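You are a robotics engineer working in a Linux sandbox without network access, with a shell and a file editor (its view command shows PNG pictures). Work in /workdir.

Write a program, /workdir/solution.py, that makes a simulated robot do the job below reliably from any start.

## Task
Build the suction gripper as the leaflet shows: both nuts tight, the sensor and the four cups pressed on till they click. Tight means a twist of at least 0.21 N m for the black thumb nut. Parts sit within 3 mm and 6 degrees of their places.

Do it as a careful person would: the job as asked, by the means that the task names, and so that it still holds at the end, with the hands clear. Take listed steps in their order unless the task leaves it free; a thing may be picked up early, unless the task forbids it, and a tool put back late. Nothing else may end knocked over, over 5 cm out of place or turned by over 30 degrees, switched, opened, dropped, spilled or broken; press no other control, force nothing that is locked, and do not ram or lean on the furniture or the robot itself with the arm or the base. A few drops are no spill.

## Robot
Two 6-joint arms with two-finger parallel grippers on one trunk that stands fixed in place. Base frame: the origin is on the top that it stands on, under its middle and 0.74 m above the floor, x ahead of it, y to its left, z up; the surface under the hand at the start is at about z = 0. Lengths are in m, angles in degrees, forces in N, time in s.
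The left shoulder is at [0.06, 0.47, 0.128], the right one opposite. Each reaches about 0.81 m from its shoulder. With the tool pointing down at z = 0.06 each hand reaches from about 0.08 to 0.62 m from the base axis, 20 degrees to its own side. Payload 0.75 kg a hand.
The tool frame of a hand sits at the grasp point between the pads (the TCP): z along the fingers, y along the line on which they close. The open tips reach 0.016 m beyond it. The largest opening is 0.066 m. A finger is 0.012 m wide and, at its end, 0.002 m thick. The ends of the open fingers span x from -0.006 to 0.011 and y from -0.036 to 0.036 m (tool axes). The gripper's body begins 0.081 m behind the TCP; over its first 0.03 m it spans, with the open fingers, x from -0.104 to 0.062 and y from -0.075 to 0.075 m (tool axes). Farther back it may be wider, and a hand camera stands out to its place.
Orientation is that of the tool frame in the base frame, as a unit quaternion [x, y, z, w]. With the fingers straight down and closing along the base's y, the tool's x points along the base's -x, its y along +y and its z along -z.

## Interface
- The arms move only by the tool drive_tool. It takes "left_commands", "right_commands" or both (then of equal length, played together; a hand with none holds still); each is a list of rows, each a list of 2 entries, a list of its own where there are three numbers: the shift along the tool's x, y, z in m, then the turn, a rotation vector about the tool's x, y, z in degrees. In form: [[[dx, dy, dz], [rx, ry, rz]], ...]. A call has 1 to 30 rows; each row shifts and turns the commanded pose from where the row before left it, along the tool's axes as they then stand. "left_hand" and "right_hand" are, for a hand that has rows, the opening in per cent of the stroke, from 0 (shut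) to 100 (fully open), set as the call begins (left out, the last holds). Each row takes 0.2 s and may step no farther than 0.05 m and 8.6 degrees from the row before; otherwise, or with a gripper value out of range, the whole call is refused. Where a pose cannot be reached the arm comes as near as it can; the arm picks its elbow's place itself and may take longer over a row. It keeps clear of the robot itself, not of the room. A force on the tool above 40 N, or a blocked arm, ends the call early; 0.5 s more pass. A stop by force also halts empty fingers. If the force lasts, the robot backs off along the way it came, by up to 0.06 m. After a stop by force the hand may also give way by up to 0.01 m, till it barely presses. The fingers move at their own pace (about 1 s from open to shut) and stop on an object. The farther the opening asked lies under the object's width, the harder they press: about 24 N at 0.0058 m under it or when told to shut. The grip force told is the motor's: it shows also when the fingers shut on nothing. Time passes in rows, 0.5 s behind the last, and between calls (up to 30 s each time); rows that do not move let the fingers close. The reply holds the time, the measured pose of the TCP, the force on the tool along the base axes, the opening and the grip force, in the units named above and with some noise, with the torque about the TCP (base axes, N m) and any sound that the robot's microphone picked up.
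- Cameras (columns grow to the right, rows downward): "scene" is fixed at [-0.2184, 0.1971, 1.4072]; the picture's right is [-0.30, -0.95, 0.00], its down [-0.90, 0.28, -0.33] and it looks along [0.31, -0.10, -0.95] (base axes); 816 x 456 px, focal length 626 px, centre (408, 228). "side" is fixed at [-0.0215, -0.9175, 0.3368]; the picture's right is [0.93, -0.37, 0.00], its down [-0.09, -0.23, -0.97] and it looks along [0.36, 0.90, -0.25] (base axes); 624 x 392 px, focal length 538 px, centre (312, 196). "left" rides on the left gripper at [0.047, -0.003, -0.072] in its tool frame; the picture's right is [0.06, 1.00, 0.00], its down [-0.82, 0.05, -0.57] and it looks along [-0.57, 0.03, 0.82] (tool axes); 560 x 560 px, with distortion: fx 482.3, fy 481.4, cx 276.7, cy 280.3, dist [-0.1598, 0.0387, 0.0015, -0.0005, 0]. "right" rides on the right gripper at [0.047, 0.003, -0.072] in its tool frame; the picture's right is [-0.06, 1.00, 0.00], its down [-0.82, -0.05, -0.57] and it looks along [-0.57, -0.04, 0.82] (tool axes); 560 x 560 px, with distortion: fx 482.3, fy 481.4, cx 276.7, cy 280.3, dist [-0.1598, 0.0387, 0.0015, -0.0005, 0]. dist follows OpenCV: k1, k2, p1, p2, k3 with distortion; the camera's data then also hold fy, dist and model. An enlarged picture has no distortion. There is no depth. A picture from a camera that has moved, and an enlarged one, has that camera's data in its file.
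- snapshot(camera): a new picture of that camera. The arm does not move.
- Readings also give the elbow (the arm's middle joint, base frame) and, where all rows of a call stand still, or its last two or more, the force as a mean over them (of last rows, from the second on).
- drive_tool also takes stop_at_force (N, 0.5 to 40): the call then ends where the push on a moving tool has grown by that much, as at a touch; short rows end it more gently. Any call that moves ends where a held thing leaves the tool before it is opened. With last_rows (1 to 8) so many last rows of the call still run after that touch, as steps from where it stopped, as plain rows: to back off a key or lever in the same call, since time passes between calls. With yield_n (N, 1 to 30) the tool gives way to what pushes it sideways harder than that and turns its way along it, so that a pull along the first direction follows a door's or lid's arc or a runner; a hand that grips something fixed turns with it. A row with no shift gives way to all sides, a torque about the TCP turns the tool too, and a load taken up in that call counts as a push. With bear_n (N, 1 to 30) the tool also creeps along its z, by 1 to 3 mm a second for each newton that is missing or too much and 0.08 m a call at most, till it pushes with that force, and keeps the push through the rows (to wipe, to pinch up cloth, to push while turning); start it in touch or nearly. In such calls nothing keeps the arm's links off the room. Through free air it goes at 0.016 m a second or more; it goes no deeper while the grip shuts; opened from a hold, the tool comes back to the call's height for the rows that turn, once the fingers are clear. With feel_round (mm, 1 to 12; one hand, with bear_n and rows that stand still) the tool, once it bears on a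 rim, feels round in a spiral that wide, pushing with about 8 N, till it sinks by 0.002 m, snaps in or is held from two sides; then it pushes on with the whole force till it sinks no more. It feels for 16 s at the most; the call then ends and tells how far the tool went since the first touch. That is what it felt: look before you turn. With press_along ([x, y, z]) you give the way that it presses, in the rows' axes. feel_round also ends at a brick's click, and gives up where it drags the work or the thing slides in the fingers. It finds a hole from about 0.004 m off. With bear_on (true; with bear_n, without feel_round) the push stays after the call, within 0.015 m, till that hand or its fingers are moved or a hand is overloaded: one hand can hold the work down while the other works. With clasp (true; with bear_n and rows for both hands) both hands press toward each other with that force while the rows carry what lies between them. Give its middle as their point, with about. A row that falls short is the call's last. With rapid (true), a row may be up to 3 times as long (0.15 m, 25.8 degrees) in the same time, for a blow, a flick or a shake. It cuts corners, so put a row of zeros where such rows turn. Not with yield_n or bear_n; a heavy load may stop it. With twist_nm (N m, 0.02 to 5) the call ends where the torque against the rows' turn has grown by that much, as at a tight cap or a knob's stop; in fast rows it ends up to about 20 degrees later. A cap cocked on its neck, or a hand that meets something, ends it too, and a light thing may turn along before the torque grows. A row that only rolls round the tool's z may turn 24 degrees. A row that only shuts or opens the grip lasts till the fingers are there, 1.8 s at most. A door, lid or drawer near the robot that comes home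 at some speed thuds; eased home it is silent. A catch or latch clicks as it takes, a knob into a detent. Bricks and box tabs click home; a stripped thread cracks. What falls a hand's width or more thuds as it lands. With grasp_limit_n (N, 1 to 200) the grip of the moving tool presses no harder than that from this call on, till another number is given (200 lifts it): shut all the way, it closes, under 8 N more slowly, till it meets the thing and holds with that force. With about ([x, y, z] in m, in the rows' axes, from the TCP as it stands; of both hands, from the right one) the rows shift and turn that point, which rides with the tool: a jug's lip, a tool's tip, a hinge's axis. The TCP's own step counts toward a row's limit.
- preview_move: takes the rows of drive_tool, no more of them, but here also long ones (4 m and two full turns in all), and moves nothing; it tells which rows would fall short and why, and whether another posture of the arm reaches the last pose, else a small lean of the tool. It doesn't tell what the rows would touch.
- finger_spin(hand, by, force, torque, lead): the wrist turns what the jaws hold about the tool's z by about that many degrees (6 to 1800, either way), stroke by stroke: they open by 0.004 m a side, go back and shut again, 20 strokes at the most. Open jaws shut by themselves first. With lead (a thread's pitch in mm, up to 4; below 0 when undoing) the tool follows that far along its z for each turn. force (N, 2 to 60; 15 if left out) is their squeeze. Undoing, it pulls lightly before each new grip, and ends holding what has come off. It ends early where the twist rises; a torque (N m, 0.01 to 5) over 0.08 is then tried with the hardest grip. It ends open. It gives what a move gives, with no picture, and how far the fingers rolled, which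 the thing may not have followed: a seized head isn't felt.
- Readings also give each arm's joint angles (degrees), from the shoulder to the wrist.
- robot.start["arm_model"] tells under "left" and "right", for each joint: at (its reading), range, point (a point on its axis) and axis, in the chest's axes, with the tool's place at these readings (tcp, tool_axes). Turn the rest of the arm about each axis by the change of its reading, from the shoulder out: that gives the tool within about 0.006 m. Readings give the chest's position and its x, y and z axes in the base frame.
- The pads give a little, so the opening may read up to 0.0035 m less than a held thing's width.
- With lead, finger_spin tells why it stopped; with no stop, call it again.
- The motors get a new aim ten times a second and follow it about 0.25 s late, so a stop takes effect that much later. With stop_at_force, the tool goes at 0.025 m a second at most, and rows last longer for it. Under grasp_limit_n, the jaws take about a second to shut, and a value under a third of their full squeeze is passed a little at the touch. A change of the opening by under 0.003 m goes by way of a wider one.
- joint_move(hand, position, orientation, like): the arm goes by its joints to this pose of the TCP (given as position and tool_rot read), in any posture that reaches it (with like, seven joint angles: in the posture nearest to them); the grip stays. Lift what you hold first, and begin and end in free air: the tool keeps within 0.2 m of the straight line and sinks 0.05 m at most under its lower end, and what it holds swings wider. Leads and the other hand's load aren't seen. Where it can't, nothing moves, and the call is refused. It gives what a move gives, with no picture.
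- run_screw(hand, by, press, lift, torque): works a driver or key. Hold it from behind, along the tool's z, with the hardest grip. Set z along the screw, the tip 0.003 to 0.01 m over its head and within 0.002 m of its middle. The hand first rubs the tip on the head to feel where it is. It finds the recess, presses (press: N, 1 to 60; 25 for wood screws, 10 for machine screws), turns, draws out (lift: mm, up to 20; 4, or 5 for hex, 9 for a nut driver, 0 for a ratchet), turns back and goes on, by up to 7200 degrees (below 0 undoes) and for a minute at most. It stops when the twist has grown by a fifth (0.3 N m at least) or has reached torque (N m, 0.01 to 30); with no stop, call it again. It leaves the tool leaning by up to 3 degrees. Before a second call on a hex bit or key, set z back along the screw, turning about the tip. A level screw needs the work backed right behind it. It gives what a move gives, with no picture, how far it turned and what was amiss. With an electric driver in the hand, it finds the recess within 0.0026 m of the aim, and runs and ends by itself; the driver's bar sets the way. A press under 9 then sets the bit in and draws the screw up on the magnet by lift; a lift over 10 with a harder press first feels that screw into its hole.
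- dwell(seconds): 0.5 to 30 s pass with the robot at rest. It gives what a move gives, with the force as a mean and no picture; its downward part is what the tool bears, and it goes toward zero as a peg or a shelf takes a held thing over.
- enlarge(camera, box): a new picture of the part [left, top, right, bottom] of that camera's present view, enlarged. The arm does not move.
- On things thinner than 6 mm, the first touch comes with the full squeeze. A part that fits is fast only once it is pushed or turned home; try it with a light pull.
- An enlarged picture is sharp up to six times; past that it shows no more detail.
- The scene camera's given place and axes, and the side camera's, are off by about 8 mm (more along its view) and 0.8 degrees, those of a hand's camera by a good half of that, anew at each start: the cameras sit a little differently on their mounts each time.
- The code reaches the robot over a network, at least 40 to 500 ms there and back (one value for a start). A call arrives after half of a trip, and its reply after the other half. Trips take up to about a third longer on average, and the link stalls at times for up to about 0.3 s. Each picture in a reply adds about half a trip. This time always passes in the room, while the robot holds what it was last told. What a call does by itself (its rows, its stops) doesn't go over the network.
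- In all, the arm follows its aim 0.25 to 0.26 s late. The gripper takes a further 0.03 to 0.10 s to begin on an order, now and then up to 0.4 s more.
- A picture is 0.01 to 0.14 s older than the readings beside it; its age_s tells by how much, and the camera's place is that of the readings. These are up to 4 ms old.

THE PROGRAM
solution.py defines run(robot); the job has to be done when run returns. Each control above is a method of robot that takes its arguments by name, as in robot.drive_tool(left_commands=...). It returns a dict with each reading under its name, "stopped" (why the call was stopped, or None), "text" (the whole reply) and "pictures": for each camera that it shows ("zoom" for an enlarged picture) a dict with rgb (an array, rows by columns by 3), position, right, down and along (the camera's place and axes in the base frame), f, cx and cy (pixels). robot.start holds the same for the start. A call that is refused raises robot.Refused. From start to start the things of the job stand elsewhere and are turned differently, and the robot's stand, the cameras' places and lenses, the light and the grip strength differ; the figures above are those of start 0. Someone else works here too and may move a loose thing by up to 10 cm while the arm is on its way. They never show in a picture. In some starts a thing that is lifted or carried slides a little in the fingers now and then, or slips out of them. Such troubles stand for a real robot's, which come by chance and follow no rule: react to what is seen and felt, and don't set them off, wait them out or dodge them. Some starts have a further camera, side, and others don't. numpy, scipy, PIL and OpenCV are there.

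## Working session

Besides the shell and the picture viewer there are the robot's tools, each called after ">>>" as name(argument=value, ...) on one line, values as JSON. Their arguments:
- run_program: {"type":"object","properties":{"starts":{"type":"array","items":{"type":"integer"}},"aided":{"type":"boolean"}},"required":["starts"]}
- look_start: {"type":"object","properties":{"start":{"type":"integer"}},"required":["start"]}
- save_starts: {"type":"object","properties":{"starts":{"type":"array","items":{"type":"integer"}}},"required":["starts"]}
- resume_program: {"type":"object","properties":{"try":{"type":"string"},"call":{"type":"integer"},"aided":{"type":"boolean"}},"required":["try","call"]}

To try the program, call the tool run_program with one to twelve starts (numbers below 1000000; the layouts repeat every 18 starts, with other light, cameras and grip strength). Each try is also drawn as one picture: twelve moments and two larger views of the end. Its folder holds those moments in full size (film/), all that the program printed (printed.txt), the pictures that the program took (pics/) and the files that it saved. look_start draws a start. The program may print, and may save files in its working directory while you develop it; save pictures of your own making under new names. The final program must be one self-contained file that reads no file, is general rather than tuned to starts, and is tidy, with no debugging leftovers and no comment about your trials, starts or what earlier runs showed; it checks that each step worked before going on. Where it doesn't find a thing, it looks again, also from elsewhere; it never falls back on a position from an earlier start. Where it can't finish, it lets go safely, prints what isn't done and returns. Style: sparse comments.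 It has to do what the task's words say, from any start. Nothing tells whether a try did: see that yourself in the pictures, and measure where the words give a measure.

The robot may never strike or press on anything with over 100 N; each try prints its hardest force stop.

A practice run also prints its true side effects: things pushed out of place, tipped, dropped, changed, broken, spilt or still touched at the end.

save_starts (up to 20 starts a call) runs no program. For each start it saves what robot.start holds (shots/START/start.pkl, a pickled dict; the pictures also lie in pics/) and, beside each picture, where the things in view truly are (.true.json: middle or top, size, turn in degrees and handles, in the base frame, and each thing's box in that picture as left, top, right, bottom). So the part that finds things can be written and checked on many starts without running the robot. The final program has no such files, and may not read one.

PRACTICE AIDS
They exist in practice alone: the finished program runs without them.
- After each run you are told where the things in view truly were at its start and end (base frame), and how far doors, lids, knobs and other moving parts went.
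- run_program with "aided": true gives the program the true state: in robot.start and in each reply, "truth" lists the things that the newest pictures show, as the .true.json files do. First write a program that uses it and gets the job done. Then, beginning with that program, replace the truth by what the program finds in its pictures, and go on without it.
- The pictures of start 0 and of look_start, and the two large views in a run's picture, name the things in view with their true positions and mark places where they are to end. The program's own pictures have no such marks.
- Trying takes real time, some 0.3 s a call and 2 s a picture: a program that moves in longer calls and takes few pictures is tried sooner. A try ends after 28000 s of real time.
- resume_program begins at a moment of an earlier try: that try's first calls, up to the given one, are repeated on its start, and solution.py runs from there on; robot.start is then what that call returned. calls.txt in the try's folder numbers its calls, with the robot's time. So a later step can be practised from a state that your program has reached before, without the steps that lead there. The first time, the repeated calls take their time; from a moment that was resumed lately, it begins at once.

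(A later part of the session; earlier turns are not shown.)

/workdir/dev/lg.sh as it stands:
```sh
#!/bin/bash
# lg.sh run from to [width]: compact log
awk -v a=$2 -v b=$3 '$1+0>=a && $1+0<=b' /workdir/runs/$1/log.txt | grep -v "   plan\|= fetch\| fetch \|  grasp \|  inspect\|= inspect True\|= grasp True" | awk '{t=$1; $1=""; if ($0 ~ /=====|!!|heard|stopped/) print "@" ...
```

>>> resume_program(try="018_start5", call=204, aided=true)

```text
start 5: the program ran to its end; ended at 551 s after 140 calls; force stops 0; side effects: sg nut0 is still touched; picture: runs/022_start5/film.png
truly, at the start (base frame, m): gripper body middle [0.275, 0.075, 0.044], turned -90.0 degrees; blue cross arm middle [0.059, 0.196, 0.028], turned 85.0 degrees; blue cross arm middle [0.389, 0.103, 0.028], turned 170.0 degrees; stem spring middle [0.382, 0.281, 0.014], turned -135.0 degrees; stem spring middle [0.295, 0.48, 0.014], turned 30.0 degrees; stem spring middle [0.309, 0.321, 0.014], turned -83.0 degrees; stem spring middle [0.472, 0.335, 0.014], turned -11.0 degrees; black thumb nut middle [0.351, 0.36, 0.023], turned -176.0 degrees; black thumb nut middle [0.177, 0.36, 0.011], turned 58.0 degrees; green suction cup middle [0.302, -0.239, 0.019], turned 154.0 degrees; green suction cup middle [0.161, -0.02, 0.019], turned 129.0 degrees; green suction cup middle [0.158, -0.184, 0.031], turned 126.0 degrees; green suction cup middle [0.227, -0.295, 0.019], turned -164.0 degrees; sheet sensor middle [0.238, -0.179, 0.046], turned -113.0 degrees; cup board middle [0.242, -0.163, 0.013], turned -81.0 degrees; spring board middle [0.309, 0.407, 0.012], turned -89.0 degrees
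truly, at the end (base frame, m): gripper body middle [0.275, 0.073, 0.044], turned -89.0 degrees; blue cross arm middle [0.275, 0.143, 0.088], turned -90.0 degrees; blue cross arm middle [0.275, 0.004, 0.087], turned -89.0 degrees; stem spring middle [0.382, 0.281, 0.014], turned -135.0 degrees; stem spring middle [0.295, 0.48, 0.014], turned 30.0 degrees; stem spring middle [0.309, 0.321, 0.014], turned -83.0 degrees; stem spring middle [0.472, 0.335, 0.014], turned -11.0 degrees; black thumb nut middle [0.276, 0.003, 0.087], turned -155.0 degrees; black thumb nut middle [0.177, 0.36, 0.011], turned 58.0 degrees; green suction cup middle [0.302, -0.239, 0.019], turned 154.0 degrees; green suction cup middle [0.161, -0.02, 0.019], turned 129.0 degrees; green suction cup middle [0.158, -0.184, 0.031], turned 126.0 degrees; green suction cup middle [0.227, -0.295, 0.019], turned -164.0 degrees; sheet sensor middle [0.238, -0.179, 0.046], turned -113.0 degrees; cup board middle [0.242, -0.163, 0.013], turned -81.0 degrees; leaflet middle [0.545, 0.071, 0.133], turned -92.0 degrees
jm 0.8 [0. 0. 0. 0. 0. 0.]
jm 0.8 [-0.8  1.2 -2.6 -0.3  6.8 -0.1]
-150 nut in tool [0.  0.  4.4] base off [ 0. -0.] tool [269.4   0.8  99.3] nut [269.4   0.7  94.9]
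-120 nut in tool [-0.2  0.4  4.5] base off [-0.1  0.4] tool [269.3   0.2  99.3] nut [269.2   0.5  94.9]
-90 nut in tool [0.3 1.2 4.5] base off [-0.7  1. ] tool [270.1  -0.4  99.2] nut [269.4   0.5  94.7]
-60 nut in tool [1.  1.5 4.5] base off [-0.8  1.5] tool [269.9  -1.2  99.2] nut [269.1   0.4  94.6]
-30 nut in tool [1.8 0.9 4.6] base off [-0.9  1.8] tool [269.8  -1.1  99.4] nut [268.9   0.7  94.8]
0 nut in tool [1.7 0.8 4.8] base off [0.1 1.9] tool [268.7  -1.4  99.8] nut [268.8   0.5  95. ]
30 nut in tool [2.2 0.1 5. ] base off [0.4 2.1] tool [268.5  -1.4 100. ] nut [268.9   0.7  94.9]
60 nut in tool [ 2.1 -0.3  5.1] base off [1.1 1.9] tool [267.8  -1.1 100. ] nut [268.9   0.7  95. ]
90 nut in tool [ 1.7 -1.2  4.5] base off [1.1 1.8] tool [267.9  -0.9  99.4] nut [269.    0.8  94.8]
120 nut in tool [ 1.2 -0.7  4.7] base off [1.3 0.5] tool [267.5   0.3  99.7] nut [268.8   0.8  95. ]
150 nut in tool [ 0.9 -1.1  4.8] base off [1.4 0.3] tool [267.7   0.6  99.8] nut [269.1   0.9  95. ]
rel 6 abs 81 open 28.1 turned 2.0
rel 1 abs 74 open 27.4 turned 0.0
rel -4 abs 69 open 27.0 turned 1.0
rel -10 abs 63 open 27.0 turned 0.0
rel 14 abs 58 open 27.7 turned 0.0
rel 10 abs 53 open 28.1 turned 0.0
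rel 4 abs 48 open 28.5 turned -1.0
rel 0 abs 44 open 28.9 turned 0.0
rel -5 abs 39 open 28.5 turned 1.0
rel -10 abs 33 open 27.7 turned 0.0
rel -15 abs 28 open 27.0 turned 4.0
rel 5 abs 19 open 27.0 turned 0.0
rel 0 abs 14 open 27.4 turned 0.0
[270.8  -0.   78.9] ['0.02/27.4', '0.04/27.0', '0.06/27.0', '0.06/27.0', '0.05/27.0', '0.06/27.0'] None [([0.275, 0.073, 0.044], -89.0), ([0.276, 0.003, 0.088], -106.0)]
[270.5  -0.1  77.8] ['0.02/27.4', '0.05/27.4', '0.07/27.4', '0.02/27.4', '0.07/27.0', '0.03/27.0'] None [([0.275, 0.073, 0.044], -89.0), ([0.276, 0.003, 0.087], -48.0)]
[270.5   0.   76.7] ['0.04/28.9', '-0.17/28.9'] stopped in row 8 (left hand): the torque grew by the amount asked; the commanded pose is now the measured one [([0.275, 0.073, 0.044], -89.0), ([0.276, 0.003, 0.087], -141.0)]
['0.12/28.9', '0.24/28.9', '0.30/28.9', '0.25/28.9', '0.30/28.9', '0.30/28.9', '0.34/28.9', '0.37/28.9', '0.38/28.9', '0.44/28.9', '0.45/28.9', '0.47/28.9', '0.43/28.9', '0.27/28.9'] [([0.275, 0.073, 0.044], -89.0), ([0.276, 0.003, 0.087], -155.0)]
```

```bash
cd /workdir/dev; ./lg.sh 021_start8 960 1640 | sed 's/sk \[[^;]*;//g; s/se \[[^;]*;//g; s/  */ /g' | cut -c1-2600; ./lg.sh 021_start9 1010 2500 30000 | sed 's/sk \[[^;]*;//g; s/se \[[^;]*;//g; s/ih M[^;]*;//g; s/ob M[^;]*;//g; s/  */ /g' | cut -c1-3000
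```

```text
 ob M(0.42,804,21); measure [0.5 0.6 0.2 0.2 0.1 -0.];
@962.0 ===== seat:spring[-70. -70.] call 509; = plan (spring@[215. 65. 13.] l1, <right grip 10 cost 0.3 tilt 11 at [216. 66. 32.] l1>, None) 4s; = plan (spring@[214. 65. 14.] l0, <right grip 10 cost 0.3 tilt 10 at [216. 66. 32.] l0>, None) 2s; = grasp False 1s; = plan (spring@[248. 72. 14.] l0, <right grip 10 cost 0.4 tilt 10 at [249. 73. 32.] l0>, None) 4s; = plan (spring@[248. 72. 14.] l1, <right grip 10 cost 0.4 tilt 11 at [250. 73. 32.] l1>, None) 2s; = grasp False 1s; = plan (spring@[453. 402. 14.] l1, <left grip -30 cost 0.3 tilt 29 at [458. 393. 28.] l1>, None) 4s; = plan (spring@[454. 403. 13.] l1, <left grip -30 cost 0.2 tilt 29 at [461. 410. 27.] l1>, None) 1s; ih M(0.61,144,0,) [1. -0.2 0.6 -0. 1. 0.1]; held 12.9 [-0.1 -0.1 1.1 1. -0. 0.1]; fit left seat:spring[-70. -70.]; ih M(0.61,140,0,) [-0.3 0.1 0.1 -0.3 -0.2 0.]; ob M(0.54,288,1); ih M(0.63,143,0,) [-0.1 -0. 0. 0.1 -0.2 0.1]; ob M(0.57,171,1); review seat:spring[-70. -70.]; ob M(0.41,1088,26); measure [-0.4 0.7 3.3 3.3 -1.3 -0.]; ob M(0.47,637,19); measure [-0.1 0.9 0.8 0.7 0.4 0.];
@1090.7 ===== seat:spring[70. -70.] call 560; = plan (spring@[214. 64. 14.] l1, <right grip 10 cost 0.3 tilt 9 at [216. 66. 32.] l1>, None) 4s; = plan (spring@[214. 64. 14.] l0, <right grip 10 cost 0.3 tilt 10 at [216. 65. 32.] l0>, None) 2s; in hand False M(0.28,159,0,) [0. 0. 0. 0. 0. 0.];@1119.3 !! grasp Trouble('it has shifted in the fingers') ['grasp:1800', 'check_hold:1820']; recover seat:spring[70. -70.]; set_aside right; put <right grip 10 cost 0.1 tilt 11 at [425. -427. 34.] l0>; ih M(0.35,160,2,) [-3. -0.2 1.5 0.3 -4.8 -0.1]; find_body; ob M(0.48,1152,15); = plan (spring@[425. -425. 14.] l0, <right grip 0 cost 0.1 tilt 0 at [430. -425. 31.] l0>, None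) 3s; = plan (spring@[427. -420. 13.] l2, <right grip 0 cost 0.1 tilt 2 at [430. -418. 31.] l2>, None) 1s; in hand False M(0.28,144,17,) [0. 0. 0. 0. 0. 0.];@1183.9 !! grasp Trouble('it has shifted in the fingers') ['grasp:1800', 'check_hold:1820']; recover seat:spring[70. -70.]; set_aside right; put <right grip 0 cost 0.1 tilt 4 at [495. -445. 31.] l0>; in hand False M(0.27,159,22,) [0. 0. 0. 0. 0. 0.]; find_body; ob M(0.48,1165,8); = plan (spring@[500. -450. 14.] l0, <right grip 0 cost 0.0 tilt 0 at [501. -454. 32.] l0>, None) 2s; = plan (spring@[495. -448. 13.] l1, <right grip 0 cost 0.0 tilt 1 at [499. -450. 31.] l1>, None) 1s; ih M(0.31,156,21,) [-2.2 5.2 3.8 -2.2 0.3 -1.1]; held 13.7 [-3.8 -0.9 3.9 1.4 -1.4 -2.4]; fit right seat:spring[70. -70.]; ih M(0.34,157,0,) [-0.2 0.2 0.5 -0.1 0.1 -0.]; ob M(0.45,405,5); ih M(0.36,159,1,) [-0.3 -0. 1.2 0.5 0.9 -0.1]; ob M(0.45,333,2); @1265.4 heard thud; review seat:spring[70. -70.]; ob M(0.46,621,13); measure None; ob M(0.38,1037,6); measure None; ob M(0.49,199,5); measure None;@1281.2 !! review Trouble('it is not in its seat') ['review:1954']; recover seat:spring[70. -70.]; find_body; ob M(0.48,1173,8); = plan (spring@[248. 72. 14.] l2, <right grip 10 cost 0.3 tilt 12 at [249. 73. 32.] l2>, None) 2s; = plan (spring@[252. 71. 13.] l1, <right grip 10 cost 0.3 tilt 11 at [252. 73. 32.] l1>, None) 1s; ih M(0.32,152,10,) [-1.3 -1.9 -2.2 0.2 -4.8 -0.3]; held 12.9 [-1.1 -0. -1.4 -0.5 -4.7 -0.4]; fit right seat:spring[70. -70.]; ih M(0.31,145,6,) [-3.6 0.7 5.6 -2. -26.1 -1.2]; ob M(0.40,503,14); ih M(0.43,147,0,) [-0.3 0.1 0.5 -0.4 -0.1 -0.2]; ob M(0.39,336,7); review seat:spring[70. -70.]; ob M(0.44,630,9); measure None; ob M(0.36,1052,4); measure None; ob M(0.50,201,4); measure None;@1360.0 !! review Trouble('it is not in its seat')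 ['review:1954']; recover seat:spring[70. -70.]; find_body; ob M(0.47,1173,5); = plan (spring@[437. 347. 13.] l1, <left grip 0 c

 measure [-0.1 0.3 0.3 0.5 0.8 -0.];
@1011.9 ===== seat:spring[-70. 71.] call 658; = plan (spring@[253. 208. 14.] l0, <left grip -10 cost 0.0 tilt 10 at [256. 202. 30.] l0>, None) 4s; = plan (spring@[252. 207. 13.] l0, <left grip -10 cost 0.0 tilt 10 at [255. 202. 30.] l0>, None) 2s; held 13.3 [-0.7 1.3 2.3 -1.7 2.1 0.4]; fit left seat:spring[-70. 71.]; @1068.6 heard thud; review seat:spring[-70. 71.]; measure None; measure None; measure None;@1089.8 !! review Trouble('it is not in its seat') ['review:1954']; recover seat:spring[-70. 71.]; find_body; = plan (spring@[175. 208. 13.] l2, <left grip -10 cost 0.1 tilt 11 at [178. 202. 30.] l2>, None) 3s; = plan (spring@[175. 209. 13.] l1, <left grip -10 cost 0.1 tilt 10 at [179. 203. 30.] l1>, None) 2s; held 12.9 [-0.1 1.2 1.9 -1.3 -0.5 -0.2]; fit left seat:spring[-70. 71.]; @1166.3 stop 3 : sank; feel_round [-6.3 -7.5 -42.4] l5.9; @1194.7 stop 3 : sank; feel_round [0.7 -1.8 -13.5] l5.1; review seat:spring[-70. 71.]; measure [-0.2 -0.9 1.5 -4.3 0.1 -0.];
@1212.4 ===== seat:spring[70. 69.] call 777; = plan (spring@[204. 392. 26.] l1, <left grip -10 cost 0.7 tilt 10 at [210. 389. 42.] l1>, None) 3s; = plan (spring@[204. 392. 25.] l1, <left grip -10 cost 0.7 tilt 9 at [210. 389. 42.] l1>, None) 2s; held 12.8 [-2.5 1.9 3.6 -2.3 -0.5 -1.5]; fit left seat:spring[70. 69.]; @1292.3 stop 3 : sank; feel_round [2.8 -10.2 -17.1] l5.5; @1314.8 stop 3 : sank; feel_round [-1.4 -7.2 -17.4] l7.7; @1338.6 stop 3 : sank; feel_round [3.6 1.5 -15.6] l4.6; review seat:spring[70. 69.]; measure [0.3 -0.2 -0. -2.1 -0.5 -0.];
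@1356.3 ===== seat:spring[-70. -69.] call 866; = plan (spring@[81. 341. 14.] l1, <left grip -30 cost 0.4 tilt 30 at [83. 331. 27.] l1>, None) 2s; = plan (spring@[80. 340. 13.] l1, <left grip -30 cost 0.4 tilt 31 at [83. 330. 27.] l1>, None) 2s; held 13.5 [0.5 0.2 1.3 0.7 2.2 -0.2]; fit left seat:spring[-70. -69.]; @1429.1 stop 3 : sank; feel_round [0. -1.9 -41.2] l4.2; review seat:spring[-70. -69.]; measure [0.2 1.3 0.7 0.2 0.6 -0.];
@1442.7 ===== seat:spring[70. -71.] call 917; search spring [289.5 41.3 76.]; = plan (spring@[195. -90. 7.] l91, <right grip -60 cost 5.0 tilt 29 at [194. -97. 20.] l89>, <right grip -60 cost 0.5 tilt 30 at [425. -393. 20.] l90 way 1.0>) 15s; = plan (spring@[193. -97. 14.] l2, <left grip 20 cost 0.9 tilt 22 at [192. -97. 32.] l2>, None) 3s; = grasp False 1s; = plan (spring@[193. -97. 14.] l2, <left grip 20 cost 0.9 tilt 22 at [192. -97. 32.] l2>, None) 3s; = inspect False 7s; search spring [192.7 -97.3 13.9]; = plan (spring@[194. -99. 14.] l3, <right grip -30 cost 0.4 tilt 27 at [185. -98. 28.] l3>, None) 3s; = plan (spring@[193. -98. 14.] l0, <left grip 30 cost 0.7 tilt 30 at [190. -97. 32.] l0>, None) 4s;@1577.4 !! travel Trouble('the left arm did not arrive') ['travel:1499']; recover seat:spring[70. -71.]; find_body; = plan (spring@[193. -98. 14.] l0, <left grip 30 cost 0.7 tilt 30 at [190. -97. 32.] l0>, None) 3s; = inspect False 8s; search spring [192.6 -98.2 14.1]; = plan (spring@[195. -99. 14.] l3, <right grip -30 cost 0.4 tilt 27 at [186. -99. 28.] l3>, None) 3s; = plan (spring@[193. -98. 14.] l1, <right grip -20 cost 0.5 tilt 21 at [184. -99. 29.] l1>, None) 3s; = grasp False 0s; = plan (spring@[193. -98. 14.] l1, <right grip -20 cost 0.5 tilt 21 at [184. -99. 29.] l1>, None) 3s; = plan (spring@[193. -98. 14.] l2, <right grip -20 cost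 0.5 tilt 21 at [184. -101. 29.] l2>, None) 3s;@1683.8 !! grasp Trouble('the fingers did not close on it') ['grasp:1796']; recover seat:spring[70. -71.]; find_body; = plan (spring@[193. -98. 14.] l2, <right grip -20 cost 0.5 tilt 21 at [184. -101. 29.] l2>, None) 3s; = plan (spring@[192. -98. 14.] l1, <right grip -20 cost 0.5 tilt 21 at [184. -100. 29.] l1>, None) 3s; = grasp False 0s; = plan (spring@[192. -98. 14.] l1, <right grip -20 cost 0.5 tilt 21 at [184. -100. 29.] l1>, None) 4s; = plan (spring@[193. -98. 14.] l3, <right grip -20 cost 0.4 tilt 23 at [184. -100. 29.] l3>, None) 3s; = grasp False 0s; = plan (spring@[193. -98. 14.] l3, <right grip -20 cost 0.4 tilt 23 at [184. -100. 29.] l3>, None) 3s; = plan (spring@[192. -98. 14.] l2, <right grip -20 cost 0.4 tilt 22 at [184. -99. 29.] l2>, None) 3s; = grasp False 0s; = plan (spring@[192. -98. 14.] l2, <right grip -20 cost 0.4 tilt 22 at [184. -99. 29.] l2>, None) 3s; = plan (spring@[193. -97. 14.] l2, <left grip 20 cost 0.8 tilt 21 at [192. -96. 33.] l2>, None) 3s; = grasp False 1s; = plan (spring@[193. -97. 14.] l2, <left grip 20 cost 0.8 tilt 21 at [192. -96. 33.] l2>, None) 3s; = inspect False 7s; search spring [192.6 -96.7 14.3]; = plan (spring@[195. -98. 14.] l1, <right grip 20 cost 0.4 tilt 19 at [196. -98. 32.] l1>, None) 3s; = plan (spring@[193. -98. 14.] l1, <right grip -20 cost 0.6 tilt 21 at [184. -100. 29.] l1>, None) 3s; = grasp False 0s; = plan (spring@[193. -98. 14.] l1, <right grip -20 cost 0.6 tilt 21 at [184. -100. 29.] l1>, None) 3s; = plan (spring@[192. -98. 14.] l1, <right grip -20 cost 0.6 tilt 21 at [184. -101. 29.] l1>, None) 3
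```

```bash
cd /workdir/dev; ./lg.sh 021_start11 930 2100 30000 | sed 's/sk \[[^;]*;//g; s/se \[[^;]*;//g; s/ob M[^;]*;//g; s/  */ /g' | cut -c1-3800; grep -h "not tight\|not in its seat\|shifted" ../runs/021_start{5,9,11}/log.txt | cut -c1-80
```

```text
 = plan (spring@[472. 43. 13.] l2, <right grip 30 cost 0.6 tilt 32 at [470. 41. 31.] l2>, None) 2s; = grasp False 1s; = plan (spring@[325. 412. 14.] l1, <left grip -30 cost 0.1 tilt 30 at [334. 409. 28.] l1>, None) 3s; = plan (spring@[328. 414. 13.] l1, <left grip -30 cost 0.1 tilt 29 at [338. 412. 27.] l1>, None) 1s; ih M(0.68,146,0,) [0.8 0.4 -0.1 -0.6 0. -0.4]; held 13.4 [0.4 0.5 -0.1 -0.5 -1.2 -0.7]; fit left seat:spring[-69. -70.]; ih M(0.70,146,0,) [-0.5 0.4 -0.2 -0.8 -0.6 -0.4]; ih M(0.70,146,0,) [-0. 0.2 -0.1 -0.3 -0.2 -0.2]; @1006.5 heard thud; review seat:spring[-69. -70.]; measure None; measure None; measure None;@1027.2 !! review Trouble('it is not in its seat') ['review:1954']; recover seat:spring[-69. -70.]; find_body; = plan (spring@[289. 390. 13.] l1, <left grip -30 cost 0.2 tilt 31 at [296. 383. 26.] l1>, None) 3s; = plan (spring@[289. 391. 13.] l1, <left grip -30 cost 0.2 tilt 30 at [296. 384. 27.] l1>, None) 1s; ih M(0.61,149,4,) [-0.1 1.3 0.5 -0.2 -0.7 0.2]; held 13.6 [-0.4 0.2 1.3 -0.1 -1.3 -0.2]; fit left seat:spring[-69. -70.]; ih M(0.69,148,0,) [-0.1 0.3 -0.3 -0.6 -0.2 -0.3]; ih M(0.69,147,0,) [-0. 0.2 0. -0.4 -0. -0.2]; review seat:spring[-69. -70.]; measure [0.3 1.6 3.4 -0.2 -4.1 0.]; measure [0.8 0.7 1.3 -0.6 -0.2 -0.];
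@1108.3 ===== seat:spring[-69. 70.] call 617; = plan (spring@[498. 325. 14.] l2, <left grip 10 cost 0.1 tilt 9 at [496. 323. 32.] l2>, None) 2s; = plan (spring@[502. 326. 14.] l1, <left grip 10 cost 0.1 tilt 10 at [503. 328. 32.] l1>, None) 1s; = grasp False 0s; = plan (spring@[502. 326. 14.] l1, <left grip 10 cost 0.1 tilt 10 at [503. 328. 32.] l1>, None) 2s; = plan (spring@[502. 326. 14.] l1, <left grip 10 cost 0.1 tilt 10 at [503. 328. 32.] l1>, None) 1s; = grasp False 0s; = plan (spring@[472. 43. 13.] l2, <left grip 20 cost 0.3 tilt 20 at [471. 43. 31.] l2>, None) 2s; = plan (spring@[472. 44. 14.] l1, <left grip 20 cost 0.2 tilt 21 at [472. 44. 32.] l1>, None) 2s; ih M(0.30,148,2,) [-2.8 0.7 0.4 -0.5 -0.5 0.1]; held 12.8 [-3.1 0.4 0.9 -0.4 -1. 0.1]; fit left seat:spring[-69. 70.]; in hand False M(0.27,145,1,) [0. 0. 0. 0. 0. 0.];@1177.9 !! sight Trouble('it has shifted in the fingers') ['sight:1847', 'check_hold:1820']; recover seat:spring[-69. 70.]; set_aside left; put <left grip 20 cost 0.1 tilt 19 at [278. 151. 32.] l0>; ih M(0.34,150,0,) [0.2 0.1 -0.5 -0.2 -0.5 0.1]; find_body; = plan (spring@[275. 150. 14.] l0, <left grip 10 cost 0.1 tilt 10 at [277. 152. 32.] l0>, None) 2s; = plan (spring@[275. 151. 13.] l2, <left grip 10 cost 0.1 tilt 10 at [277. 152. 31.] l2>, None) 2s; = grasp False 0s; = plan (spring@[275. 151. 13.] l2, <left grip 10 cost 0.1 tilt 10 at [277. 152. 31.] l2>, None) 2s; = plan (spring@[276. 150. 13.] l1, <left grip 10 cost 0.1 tilt 10 at [277. 152. 31.] l1>, None) 2s; = grasp False 0s; = plan (spring@[276. 150. 13.] l1, <left grip 10 cost 0.1 tilt 10 at [277. 152. 31.] l1>, None) 2s; = plan (spring@[275. 151. 13.] l1, <left grip 10 cost 0.1 tilt 10 at [277. 152. 31.] l1>, None) 2s; = grasp False 0s; = plan (spring@[502. 326. 14.] l1, <left grip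 10 cost 0.1 tilt 10 at [503. 328. 32.] l1>, None) 2s; = plan (spring@[502. 326. 14.] l1, <left grip 10 cost 0.1 tilt 10 at [503. 328. 32.] l1>, None) 1s; = grasp False 0s; = plan (spring@[275. 151. 13.] l1, <left grip 10 cost 0.1 tilt 10 at [277. 152. 31.] l1>, None) 2s; = plan (spring@[276. 150. 13.] l1, <left grip 10 cost 0.1 tilt 10 at [277. 152. 31.] l1>, None) 2s; = grasp False 0s; = plan (spring@[502. 326. 14.] l1, <left grip 10 cost 0.1 tilt 10 at [503. 328. 32.] l1>, None) 2s; = plan (spring@[502. 326. 14.] l1, <left grip 10 cost 0.1 tilt 10 at [503. 328. 32.] l1>, None) 1s; ih M(0.30,160,4,) [-2.5 0.3 -0.8 -1.6 -5.8 0.1]; held 13.6 [-2.8 0.4 0.3 -1.4 -5.8 -0.6]; fit left seat:spring[-69. 70.]; ih M(0.36,159,0,) [-0.2 0.3 0.5 -0.8 0.1 0.1]; ih M(0.33,159,0,) [-0. -0. 0.3 0.1 0.3 -0.]; ih M(0.31,159,0,) [-0. 0. 0.1 -0.1 0.1 0.]; @1358.9 stop 3 : sank; feel_round [1.1 -2.5 -16.8] l3.5; ih M(0.33,160,4,) [-2.3 -0.6 -2.3 1.2 -5.2 -0.]; ih M(0.31,158,1,) [-1.6 0. 4.2 0.3 -6.4 0.]; @1381.0 stop 3 : sank; feel_round [2.7 -6.5 -21.3] l15.3; ih M(0.37,144,4,) [-0.8 1.2 -2.6 -1. -0.5 -0.2]; ih M(0.38,143,0,) [-0.1 0. -0.1 -0.1 -0.3 -0.]; review seat:spring[-69. 70.]; measure [0.6 -1.3 -0.7 -0.1 0.8 -0.];
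@1424.2 ===== seat:spring[71. -69.] call 765; = plan (spring@[276. 150. 13.] l1, <left grip -10 cost 0.0 tilt 9 at [279. 145. 30.] l1>, None) 1s; = plan (spring@[276. 150. 13.] l1, <left grip -10 cost 0.0 tilt 9 at [279. 145. 30.] l1>, None) 1s; ih M(0.40,154,4,) [-2.2 -0.1 3.2 -0.2 -0.6 -0.]; held 13.6 [-2. 1.2 4.1 -1.6 1.7 -0.]; fit left seat:spring[71. -69.]; ih M(0.34,154,0,) [-0.5 0.2 0.1 -0.6 -0.5 -0.1]; ih M(0.35,151,0,) [-1.1 0.2 0.1 -0.2 -2. -0.]; ih M(0.38,152,0,) [-0. 0. -0.2 -0.1 -0.1 -0.]; review seat:spring[71. -69.]; measure None; measure None; measure None;@1514.4 !! review Trouble('it is not in its seat') ['review:1954']; recover seat:spring[71. -69.]; find_body; search spring [317.1 -24.7 76.]; = plan (spring@[219. -233. 6.] l91, <right grip 60 cost 0.8 tilt 29 at [234. -232. 15.] l89>, None) 1s; = plan (spring@[219. -233. 7.] l90, <right grip 60 cost 0.5 tilt 30 at [234. -232. 16.] l90>, None) 1s; ih M(0.33,108,17,) [-1.8 2.2 6. -0.7 -3.8 -0.3]; held 12.8 [-4.8 -0.5 8.4 3.3 -2.6 1.2]; fit right seat:spring[71. -69.]; ih M(0.37,128,2,) [1.5 -0.3 -0.2 0.6 -0.6 -1.1]; ih M(0.40,152,1,) [-0.8 -0.2 1.1 0.4 -0.9 -0.7]; ih M(0.43,147,3,) [-1.7 0.2 2.6 0. 0.2 -0.5]; review seat:spring[71. -69.]; measure None; measure [1.8 -3.5 -9.4 5.9 2.8 0.]; measure None;@1694.4 !! review Trouble('it is not in its seat') ['review:1954']; recover seat:spring[71. -69.]; find_body; search spring [317.4 -25.1 76.]; search spring [317.4 -25.1 76.]; = plan (spring@[344. -92. 14.] l1, <right grip 0 cost 0.1 tilt 1 at [347. -94. 32.] l1>, None) 1s; = inspect False 3s; search spring [343.8 -91.5 14.2]; = plan (spring@[349. -115. 13.] l1, <right grip 0 cost 0.1 tilt 1 at [352. -117. 31.] l1>, None) 1s; = inspect False 1s; search spring [348.8 -115.4 12.9];

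 581.7     !! grasp Trouble('it has shifted in the fingers') ['grasp:1800', 'che
 550.8   !! screw_down Trouble('the nut is not tight') ['screw_down:2023']
 877.1   !! screw_down Trouble('the nut is not tight') ['screw_down:2023']
1089.8   !! review Trouble('it is not in its seat') ['review:1954']
 765.7   !! screw_down Trouble('the nut is not tight') ['screw_down:2023']
1027.2   !! review Trouble('it is not in its seat') ['review:1954']
1177.9    !! sight Trouble('it has shifted in the fingers') ['sight:1847', 'chec
1514.4   !! review Trouble('it is not in its seat') ['review:1954']
1694.4   !! review Trouble('it is not in its seat') ['review:1954']
```

```bash
cd /workdir/dev; wc -l p*_*.py d_log.py; cat build.sh; cat p0_head.py p1_geom.py p2_models.py
```

```text
    16 p0_head.py
   223 p1_geom.py
   173 p2_models.py
   214 p3_vision.py
    47 p4_kin.py
   377 p5_arm.py
   166 p6_plan.py
   196 p7_find.py
   248 p8_cell.py
   415 p9_job.py
    94 d_log.py
  2169 total
#!/bin/bash
# usage: build.sh [extra files...]  -> /workdir/solution.py
cd /workdir/dev; cat p[0-9]_*.py "$@" > ../solution.py; python3 -c "import ast;ast.parse(open('/workdir/solution.py').read())"
"""Builds the suction gripper of the leaflet: cross arms, thumb nuts, sensor, springs, cups.

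Parts are found in the scene camera, measured in the hand cameras by fitting edge models, and moved
with a friction- and sag-compensated joint model that the same pictures keep calibrated.
"""
import collections
import itertools

import cv2
import numpy as np
from scipy import ndimage, optimize, spatial
from scipy.spatial.transform import Rotation

MM = 0.001
DEG = np.pi / 180
X, Y, Z = np.eye(3)


# ---------------------------------------------------------------- geometry

def unit(v):
    return v / np.maximum(np.linalg.norm(v, axis=-1, keepdims=True), 1e-12)


def turn(vector):
    return cv2.Rodrigues(np.asarray(vector, float))[0]


def turn_vector(R):
    return Rotation.from_matrix(R).as_rotvec()


def about_y(a):
    c, s = np.cos(a), np.sin(a)
    return np.array([[c, 0, s], [0, 1, 0], [-s, 0, c]])


def about_z(a):
    c, s = np.cos(a), np.sin(a)
    return np.array([[c, -s, 0], [s, c, 0], [0, 0, 1]])


def tool_frame(azimuth, tilt=0.0):
    """Fingers down, the camera's side away from the azimuth; a tilt swings the fingers toward it."""
    return about_z(azimuth) @ about_y(np.pi - tilt)


def pose(R=None, p=(0, 0, 0)):
    T = np.eye(4)
    if R is not None:
        T[:3, :3] = R
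    T[:3, 3] = p
    return T


def shift(x=0.0, y=0.0, z=0.0):
    return pose(p=(x, y, z))


def inverse(T):
    return pose(T[:3, :3].T, -T[:3, :3].T @ T[:3, 3])


def apply(T, points):
    return np.asarray(points) @ T[:3, :3].T + T[:3, 3]


def nudge(T, x, about=None):
    """T shifted by x[:3] and turned by x[3:] about a point, all in the outer frame."""
    about = T[:3, 3] if about is None else about
    R = turn(x[3:6])
    return pose(R, about - R @ about + x[:3]) @ T


def difference(A, B):
    """The nudge that takes B to A."""
    return np.r_[A[:3, 3] - B[:3, 3], turn_vector(A[:3, :3] @ B[:3, :3].T)]


def heading(angle):
    return np.array([np.cos(angle), np.sin(angle), 0.0])


def bearing(v):
    return np.arctan2(v[1], v[0])


def wrap(angle, period=2 * np.pi):
    return (angle + period / 2) % period - period / 2


def lean(T):
    return np.arccos(np.clip(T[2, 2], -1, 1))


class Solids:
    """Convex solids, each the intersection of half-spaces n.p <= d."""

    def __init__(self, planes=()):
        self.planes = list(planes)

    def moved(self, T):
        return Solids(plane @ inverse(T) for plane in self.planes)

    def __add__(self, other):
        return Solids(self.planes + other.planes)

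    def table(self):
        sizes = [len(p) for p in self.planes]
        return np.vstack(self.planes), np.cumsum([0] + sizes[:-1])

    def distance(self, points):
        """A lower bound of each point's distance; below zero inside."""
        if not self.planes:
            return np.full(len(points), np.inf)
        planes, starts = self.table()
        return np.maximum.reduceat(planes[:, :3] @ points.T + planes[:, 3:], starts).min(0)

    def hide(self, eye, points, slack=0.25 * MM):
        if not self.planes or not len(points):
            return np.zeros(len(points), bool)
        planes, starts = self.table()
        height = (planes[:, :3] @ eye + planes[:, 3] + slack)[:, None].astype(np.float32)
        rate = planes[:, :3].astype(np.float32) @ (points - eye).T.astype(np.float32)
        rate[rate == 0] = 1e-12
        t = -height / rate
        enter = np.maximum.reduceat(np.where(rate < 0, t, 0), starts)
        leave = np.minimum.reduceat(np.where(rate > 0, t, 1), starts)
        return (np.maximum(enter, 0) < np.minimum(leave, 1)).any(0)


def circle(count):
    return np.array([heading(a) for a in np.arange(count) * 2 * np.pi / count])


def steps(a, b, length):
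    return np.linspace(a, b, int(np.ceil(np.linalg.norm(b - a) / length)) + 1)


def box_skin(lo, hi, grain):
    grid = np.array(list(itertools.product(*(steps(a, b, grain) for a, b in zip(lo, hi)))))
    return grid[(grid[:, :2] == lo[:2]).any(1) | (grid == hi).any(1)]


def box_planes(lo, hi):
    return np.vstack([np.c_[np.eye(3), -np.array(hi)], np.c_[-np.eye(3), np.array(lo)]])


def hull_planes(points):
    """The faces of the points' hull, and planes that touch its edges and corners."""
    normals = unit(np.array([n for n in itertools.product((-1, 0, 1), repeat=3) if any(n)]))
    normals = np.unique(np.vstack([normals, spatial.ConvexHull(points).equations[:, :3]]).round(7), axis=0)
    return np.c_[normals, -(normals @ points.T).max(1)]


def corners(lo, hi):
    return np.array(list(itertools.product(*zip(lo, hi))), float)


def cone_planes(x, y, r0, z0, r1, z1, sides=16):
    a = np.arange(sides) * 2 * np.pi / sides
    slope = (r1 - r0) / (z1 - z0)
    n = np.c_[np.cos(a), np.sin(a), np.full(sides, -slope)]
    d = (r0 - slope * z0) - max(r0, r1) * (1 - np.cos(np.pi / sides)) + n[:, 0] * x + n[:, 1] * y
    walls = np.c_[n, -d] / np.hypot(1, slope)
    return np.vstack([walls, [0, 0, 1, -z1], [0, 0, -1, z0]])


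class Model:
    """The edges, solids and skin points of a rigid thing; its measures are given in mm."""

    def __init__(self, spacing=2.0, grain=4.0):
        self.spacing, self.grain = spacing, grain
        self.points = self.tangents = self.skin = np.zeros((0, 3))
        self.flanks = []
        self.solids = Solids()

    def add(self, points, tangents):
        self.points = np.vstack([self.points, points * MM])
        self.tangents = np.vstack([self.tangents, np.broadcast_to(tangents, points.shape)])

    def cover(self, points):
        self.skin = np.vstack([self.skin, points * MM])

    def line(self, a, b):
        a, b = np.array(a, float), np.array(b, float)
        n = max(1, round(np.linalg.norm(b - a) / self.spacing))
        self.add(a + np.outer((np.arange(n) + 0.5) / n, b - a), unit(b - a))

    def ring(self, r, z, x=0, y=0):
        out = circle(max(10, round(2 * np.pi * r / self.spacing)))
        self.add(r * out + (x, y, z), np.cross(Z, out))

    def box(self, lo, hi, edges=True):
        self.solids.planes.append(box_planes(np.array(lo) * MM, np.array(hi) * MM))
        self.cover(box_skin(lo, hi, self.grain))
        for a, b in itertools.combinations(corners(lo, hi), 2):
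            if edges and np.sum(a != b) == 1:
                self.line(a, b)

    def lathe(self, profile, x=0, y=0, rings=None, sides=16):
        """A turned solid through the (radius, height) points of the profile."""
        for (r0, z0), (r1, z1) in zip(profile, profile[1:]):
            if z1 > z0:
                flank = np.array([x, y, r0, z0, r1, z1]) * MM
                self.flanks.append(flank)
                self.solids.planes.append(cone_planes(*flank, sides))
        for a, b in zip(profile, profile[1:] + [(0, profile[-1][1])]):
            for r, z in steps(np.array(a), np.array(b), self.grain)[:-1]:
                self.cover(r * circle(4 * int(np.pi * r / self.grain / 2 + 1)) + (x, y, z))
        for i in range(len(profile)) if rings is None else rings:
            self.ring(*profile[i], x, y)

    def join(self, other, T, edges=True):
        """Takes in another model that stands upright at T."""
        self.solids += other.solids.moved(T)
        self.skin = np.vstack([self.skin, apply(T, other.skin)])
        if edges:
            self.points = np.vstack([self.points, apply(T, other.points)])
            self.tangents = np.vstack([self.tangents, other.tangents @ T[:3, :3].T])
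            for flank in other.flanks:
                x, y, z = apply(T, (*flank[:2], 0))
                self.flanks.append(np.r_[x, y, flank[2:] + (0, z, 0, z)])
        return self

    def outline(self, eye):
        """Edge points and their tangents as seen from eye, hidden ones included."""
        points, tangents = [self.points], [self.tangents]
        for x, y, r0, z0, r1, z1 in self.flanks:
            away = eye[:2] - (x, y)
            cosine = (r0 + (r1 - r0) * (eye[2] - z0) / (z1 - z0)) / max(np.hypot(*away), 1e-9)
            if abs(cosine) < 1:
                n = max(1, round((z1 - z0) / MM / self.spacing))
                for side in (-1, 1):
                    out = heading(bearing(away) + side * np.arccos(cosine))
                    a, b = r0 * out + (x, y, z0), r1 * out + (x, y, z1)
                    points.append(a + np.outer((np.arange(n) + 0.5) / n, b - a))
                    tangents.append(np.tile(unit(b - a), (n, 1)))
        return np.vstack(points), np.vstack(tangents)


# ---------------------------------------------------------------- the things

def body_model():
    m = Model(2.5, 6)
    m.lathe([(70, 0), (70, 16)], rings=[1], sides=40)
    m.lathe([(29.5, 16), (29.5, 40)], rings=[0])
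    m.box((-99.7, -24.6, 40), (99.7, 24.6, 59.7))
    m.cover(box_skin((-65, -48, 17), (65, 48, 45), 8))
    m.lathe([(11.85, 59.7), (11.85, 74)])
    m.ring(6.35, 74)
    for k in range(6):
        m.ring(7.25, 18.8, *54.1 * heading((30 + 60 * k) * DEG)[:2])
    for side in (-1, 1):
        m.lathe([(4, 59.7), (4, 86), (3, 87)], 70 * side, rings=[2], sides=8)
        for foot, way in ((54.4, -1), (85.7, 1)):
            section = [(foot + way * dx, z) for dx, z in ((0, 59.7), (0, 62.6), (2, 65.6), (7.9, 65.6), (7.9, 59.7))]
            for x, z in section:
                m.line((side * x, -24.6, z), (side * x, 24.6, z))
            for (x, z) in section[1:3]:
                lo, hi = sorted((side * x, side * section[3][0]))
                m.box((lo, -24.6, 59.7), (hi, 24.6, z), edges=False)
    return m


def cross_arm_model():
    m = Model(2.0, 5)
    m.box((-85, -15, 0), (85, 15, 16))
    m.ring(4.8, 16)
    for side in (-1, 1):
        m.lathe([(3.85, 16), (3.85, 44.6), (3, 44.6), (3, 53.4), (1.8, 54.6)], 70 * side, rings=[0, 1, 4], sides=8)
    return m


def turned_model(spacing, profile, rings, holes=()):
    m = Model(spacing)
    m.lathe(profile, rings=rings, sides=24)
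    for hole in holes:
        m.ring(*hole)
    return m


def knob_model():
    """The thumb nut's head with its twelve flats, of which two face x and two face y."""
    m = Model(1.2)
    m.lathe([(15, 10), (15, 22)], rings=[], sides=12)
    m.ring(4.3, 22)
    rim = 15 * circle(24)[1::2]
    for (a, b), z in itertools.product(zip(rim, np.roll(rim, 1, 0)), (10, 22)):
        m.line(a + z * Z, b + z * Z)
    return m


def board_model(length, width, pegs):
    m = Model(3, 6)
    m.box((-length / 2, -width / 2, 0), (length / 2, width / 2, BOARD / MM))
    for x, y, radius, top in pegs:
        m.lathe([(radius, BOARD / MM), (radius, top)], x, y, rings=[1], sides=8)
    return m


def leaflet_model():
    """The leaflet on its easel, facing -x, with the frames round its pictures."""
    m = Model(5, 14)
    foot, top, heel = np.array([(-91, 0, 8), (58, 0, 265), (96.5, 0, 0)])
    half, slope = 210 * Y, unit(top - foot)
    hull = [p + half * side for p in (foot, top, heel, -heel) for side in (-1, 1)]
    m.solids.planes.append(hull_planes(np.array(hull) * MM))
    for p in (-heel, foot + 128 * slope, foot + 256 * slope, top):
        m.line(p - half, p + half)
    for y in (-210, -100, 0, 100, 210):
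        m.line(foot + y * Y, foot + 256 * slope + y * Y)
    for p in np.vstack([-heel, steps(foot, top, m.grain), steps(heel, top, 2 * m.grain)]):
        m.cover(steps(p - half, p + half, m.grain))
    return m


def stand_model():
    """The camera's pole and the feet of both arms."""
    m = Model(10, 12)
    m.lathe([(54, 0), (54, 95), (32, 100), (32, 600)])
    for side in (-1, 1):
        m.lathe([(105, 0), (105, 22), (55, 22), (55, 170)], 60, 470 * side)
    return m


Grip = collections.namedtuple("Grip", "G point width angle cost")


def grips(width, height, angles, pad=(4.5, 0, 12.5), slides=(0,)):
    """Pinches a part at a height, the tool at these angles to its axis; G is the part's pose in the tool's frame."""
    found = []
    for angle, slide in itertools.product(angles, slides):
        R = tool_frame(0, angle * DEG)
        G = inverse(pose(R, (np.array([slide, 0, height]) - R @ pad) * MM))
        cost = 0.3 * (min(abs(angle), 180 - abs(angle)) / 45) ** 2 + abs(slide) / 20
        found.append(Grip(G, np.array(pad) * MM, width * MM, angle * DEG, cost))
    return found


class Kind:
    """A sort of part: its shape, the heights between which it has its colour, its resting leans and its grips."""

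    def __init__(self, name, model, colour, band, leans, holds, travel, spins=24, two_ended=False):
        self.name, self.model, self.colour, self.grips = name, model, colour, holds
        self.leans, self.travel = np.array(leans) * DEG, travel * MM
        self.spins = [pose(about_z(a)) for a in np.arange(spins) * 2 * np.pi / spins]
        self.height = model.skin[:, 2].max()
        self.middle = self.height / 2 * Z
        if two_ended:
            self.spins += [pose(about_y(np.pi), 2 * self.middle) @ spin for spin in self.spins]
        patch = model.skin[np.abs(model.skin[:, 2] / MM - np.mean(band)) < np.ptp(band) / 2 + 0.1]
        self.patch = patch[spatial.ConvexHull(patch).vertices]

    def resting(self, place, slant=0.0, azimuth=0.0):
        """Its pose with the middle over a place and the lowest point level with it."""
        R = about_z(azimuth) @ about_y(slant)
        return pose(R, np.r_[(place - R @ self.middle)[:2], place[2] - (self.model.skin @ R[2]).min()])

    def attitudes(self, turns):
        """The leans and azimuths that it can rest at, with so many azimuths where they matter."""
        if len(self.spins) == 2:
            return [(0, a) for a in np.arange(turns) * np.pi / turns]
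        return [(slant, a) for slant in self.leans
                for a in np.arange(turns if np.sin(slant) > 0.1 else 1) * 2 * np.pi / turns]


BOARD = 12 * MM
BODY, KNOB, LEAFLET, STAND = body_model(), knob_model(), leaflet_model(), stand_model()
SPRING_BOARD = board_model(180, 110, [(x, y, 4, 24) for x in (-60, 0, 60) for y in (-30, 30)])
CUP_BOARD = board_model(200, 140, [(x, y, 3, 24) for x in (-70, 0) for y in (-37.5, 37.5)] + [(70, 0, 13, 26)])
HOLDER = np.vstack([15 * circle(12) + (70, 0, z) for z in (12, 26)]) * MM
FROM_TOP, FROM_BOTTOM = range(-60, 61, 10), [side * a for side in (-1, 1) for a in (125, 130, 140, 150, 160, 180)]
CROSS_ARM = Kind("cross arm", cross_arm_model(), "blue", (0, 16), [0],
                 grips(30, 10.5, (-25, -12, 0, 12), (4.2, 0, 13), (-15, 0, 15)), 27, spins=2)
NUT = Kind("thumb nut", turned_model(1.2, [(8.1, 0), (8.1, 10), (14.75, 10), (14.75, 22)], [0, 2, 3], [(4.3, 0), (4.3, 22)]),
           "dark", (0, 22), [0, 56, 90, 180],
           grips(29.5, 12, [0], (0.5, 0, 9)) + grips(29.5, 14.5, [a for a in FROM_TOP if a])
           + grips(29.5, 13.5, FROM_BOTTOM + [-110, -90, -75, 75, 90, 110]), 11)
SENSOR = Kind("sensor", turned_model(1.5, [(6, 0), (6, 12.5), (8.85, 12.5), (8.85, 57.7), (8.4, 60.1), (8.4, 67.7)],
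                                     [0, 2, 3, 4, 5]),
              "orange", (60, 68), [0, 90, 180], grips(18, 47, [*FROM_TOP, -90, 90]) + grips(18, 24, FROM_BOTTOM), 12)
SPRING = Kind("spring", turned_model(1.0, [(7.15, 0), (7.15, 28)], [0, 1], [(5.35, 0), (5.35, 28)]),
              "dark", (0, 28), [0, 90], grips(15, 19, FROM_TOP) + grips(15, 14, (-90, -75, 75, 90)), 39, two_ended=True)
CUP = Kind("cup", turned_model(1.4, [(8.95, 0), (8.95, 11.8), (15.7, 17.7), (12, 22), (15.5, 26.4), (12, 30), (20, 37)],
                               [0, 1, 2, 4, 6], [(3.2, 0)]),
           "green", (14, 37), [0, 73, 180],
           grips(40, 36.5, [*FROM_TOP, -75, 75], (4, 0, 10)) + grips(18, 4.5, FROM_BOTTOM), 10)
KINDS = (CROSS_ARM, CUP, SENSOR, NUT, SPRING)

FINGER_EDGES = np.array([(17.3, 21.2, -25), (9.75, 0.1, 17.2), (-0.5, -0.1, 16.55), (-19.35, 5.2, -35)])
FINGER_HULL = np.vstack([FINGER_EDGES, corners((0, 0, 16), (10, 2, 17)), corners((-25, 6, -75), (27, 26, -46))])
# The gripper's rail, camera, motor and wrist as boxes in the tool's frame.
BULK = np.array([[(-22, -75, -96), (24, 75, -74)], [(20, -12, -90), (60, 12, -72)],
                 [(-107, -25, -136), (-30, 25, -92)], [(-36, -32, -220), (28, 32, -85)]]) * MM


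def finger_points(points, opening, side):
    return (points * MM + Y * opening / 2) * (1, side, 1)


def fingers_model(opening):
    m = Model(1.5)
    for side in (-1, 1):
        points = finger_points(FINGER_EDGES, opening, side) / MM
            m.line(a, b)
        m.solids.planes.append(hull_planes(finger_points(FINGER_HULL, opening, side)))
    return m


HAND_SKIN = np.vstack([box_skin(*box, 20 * MM) for box in [*BULK, np.array([(-20, -58, -75), (20, 58, 17)]) * MM]])
```

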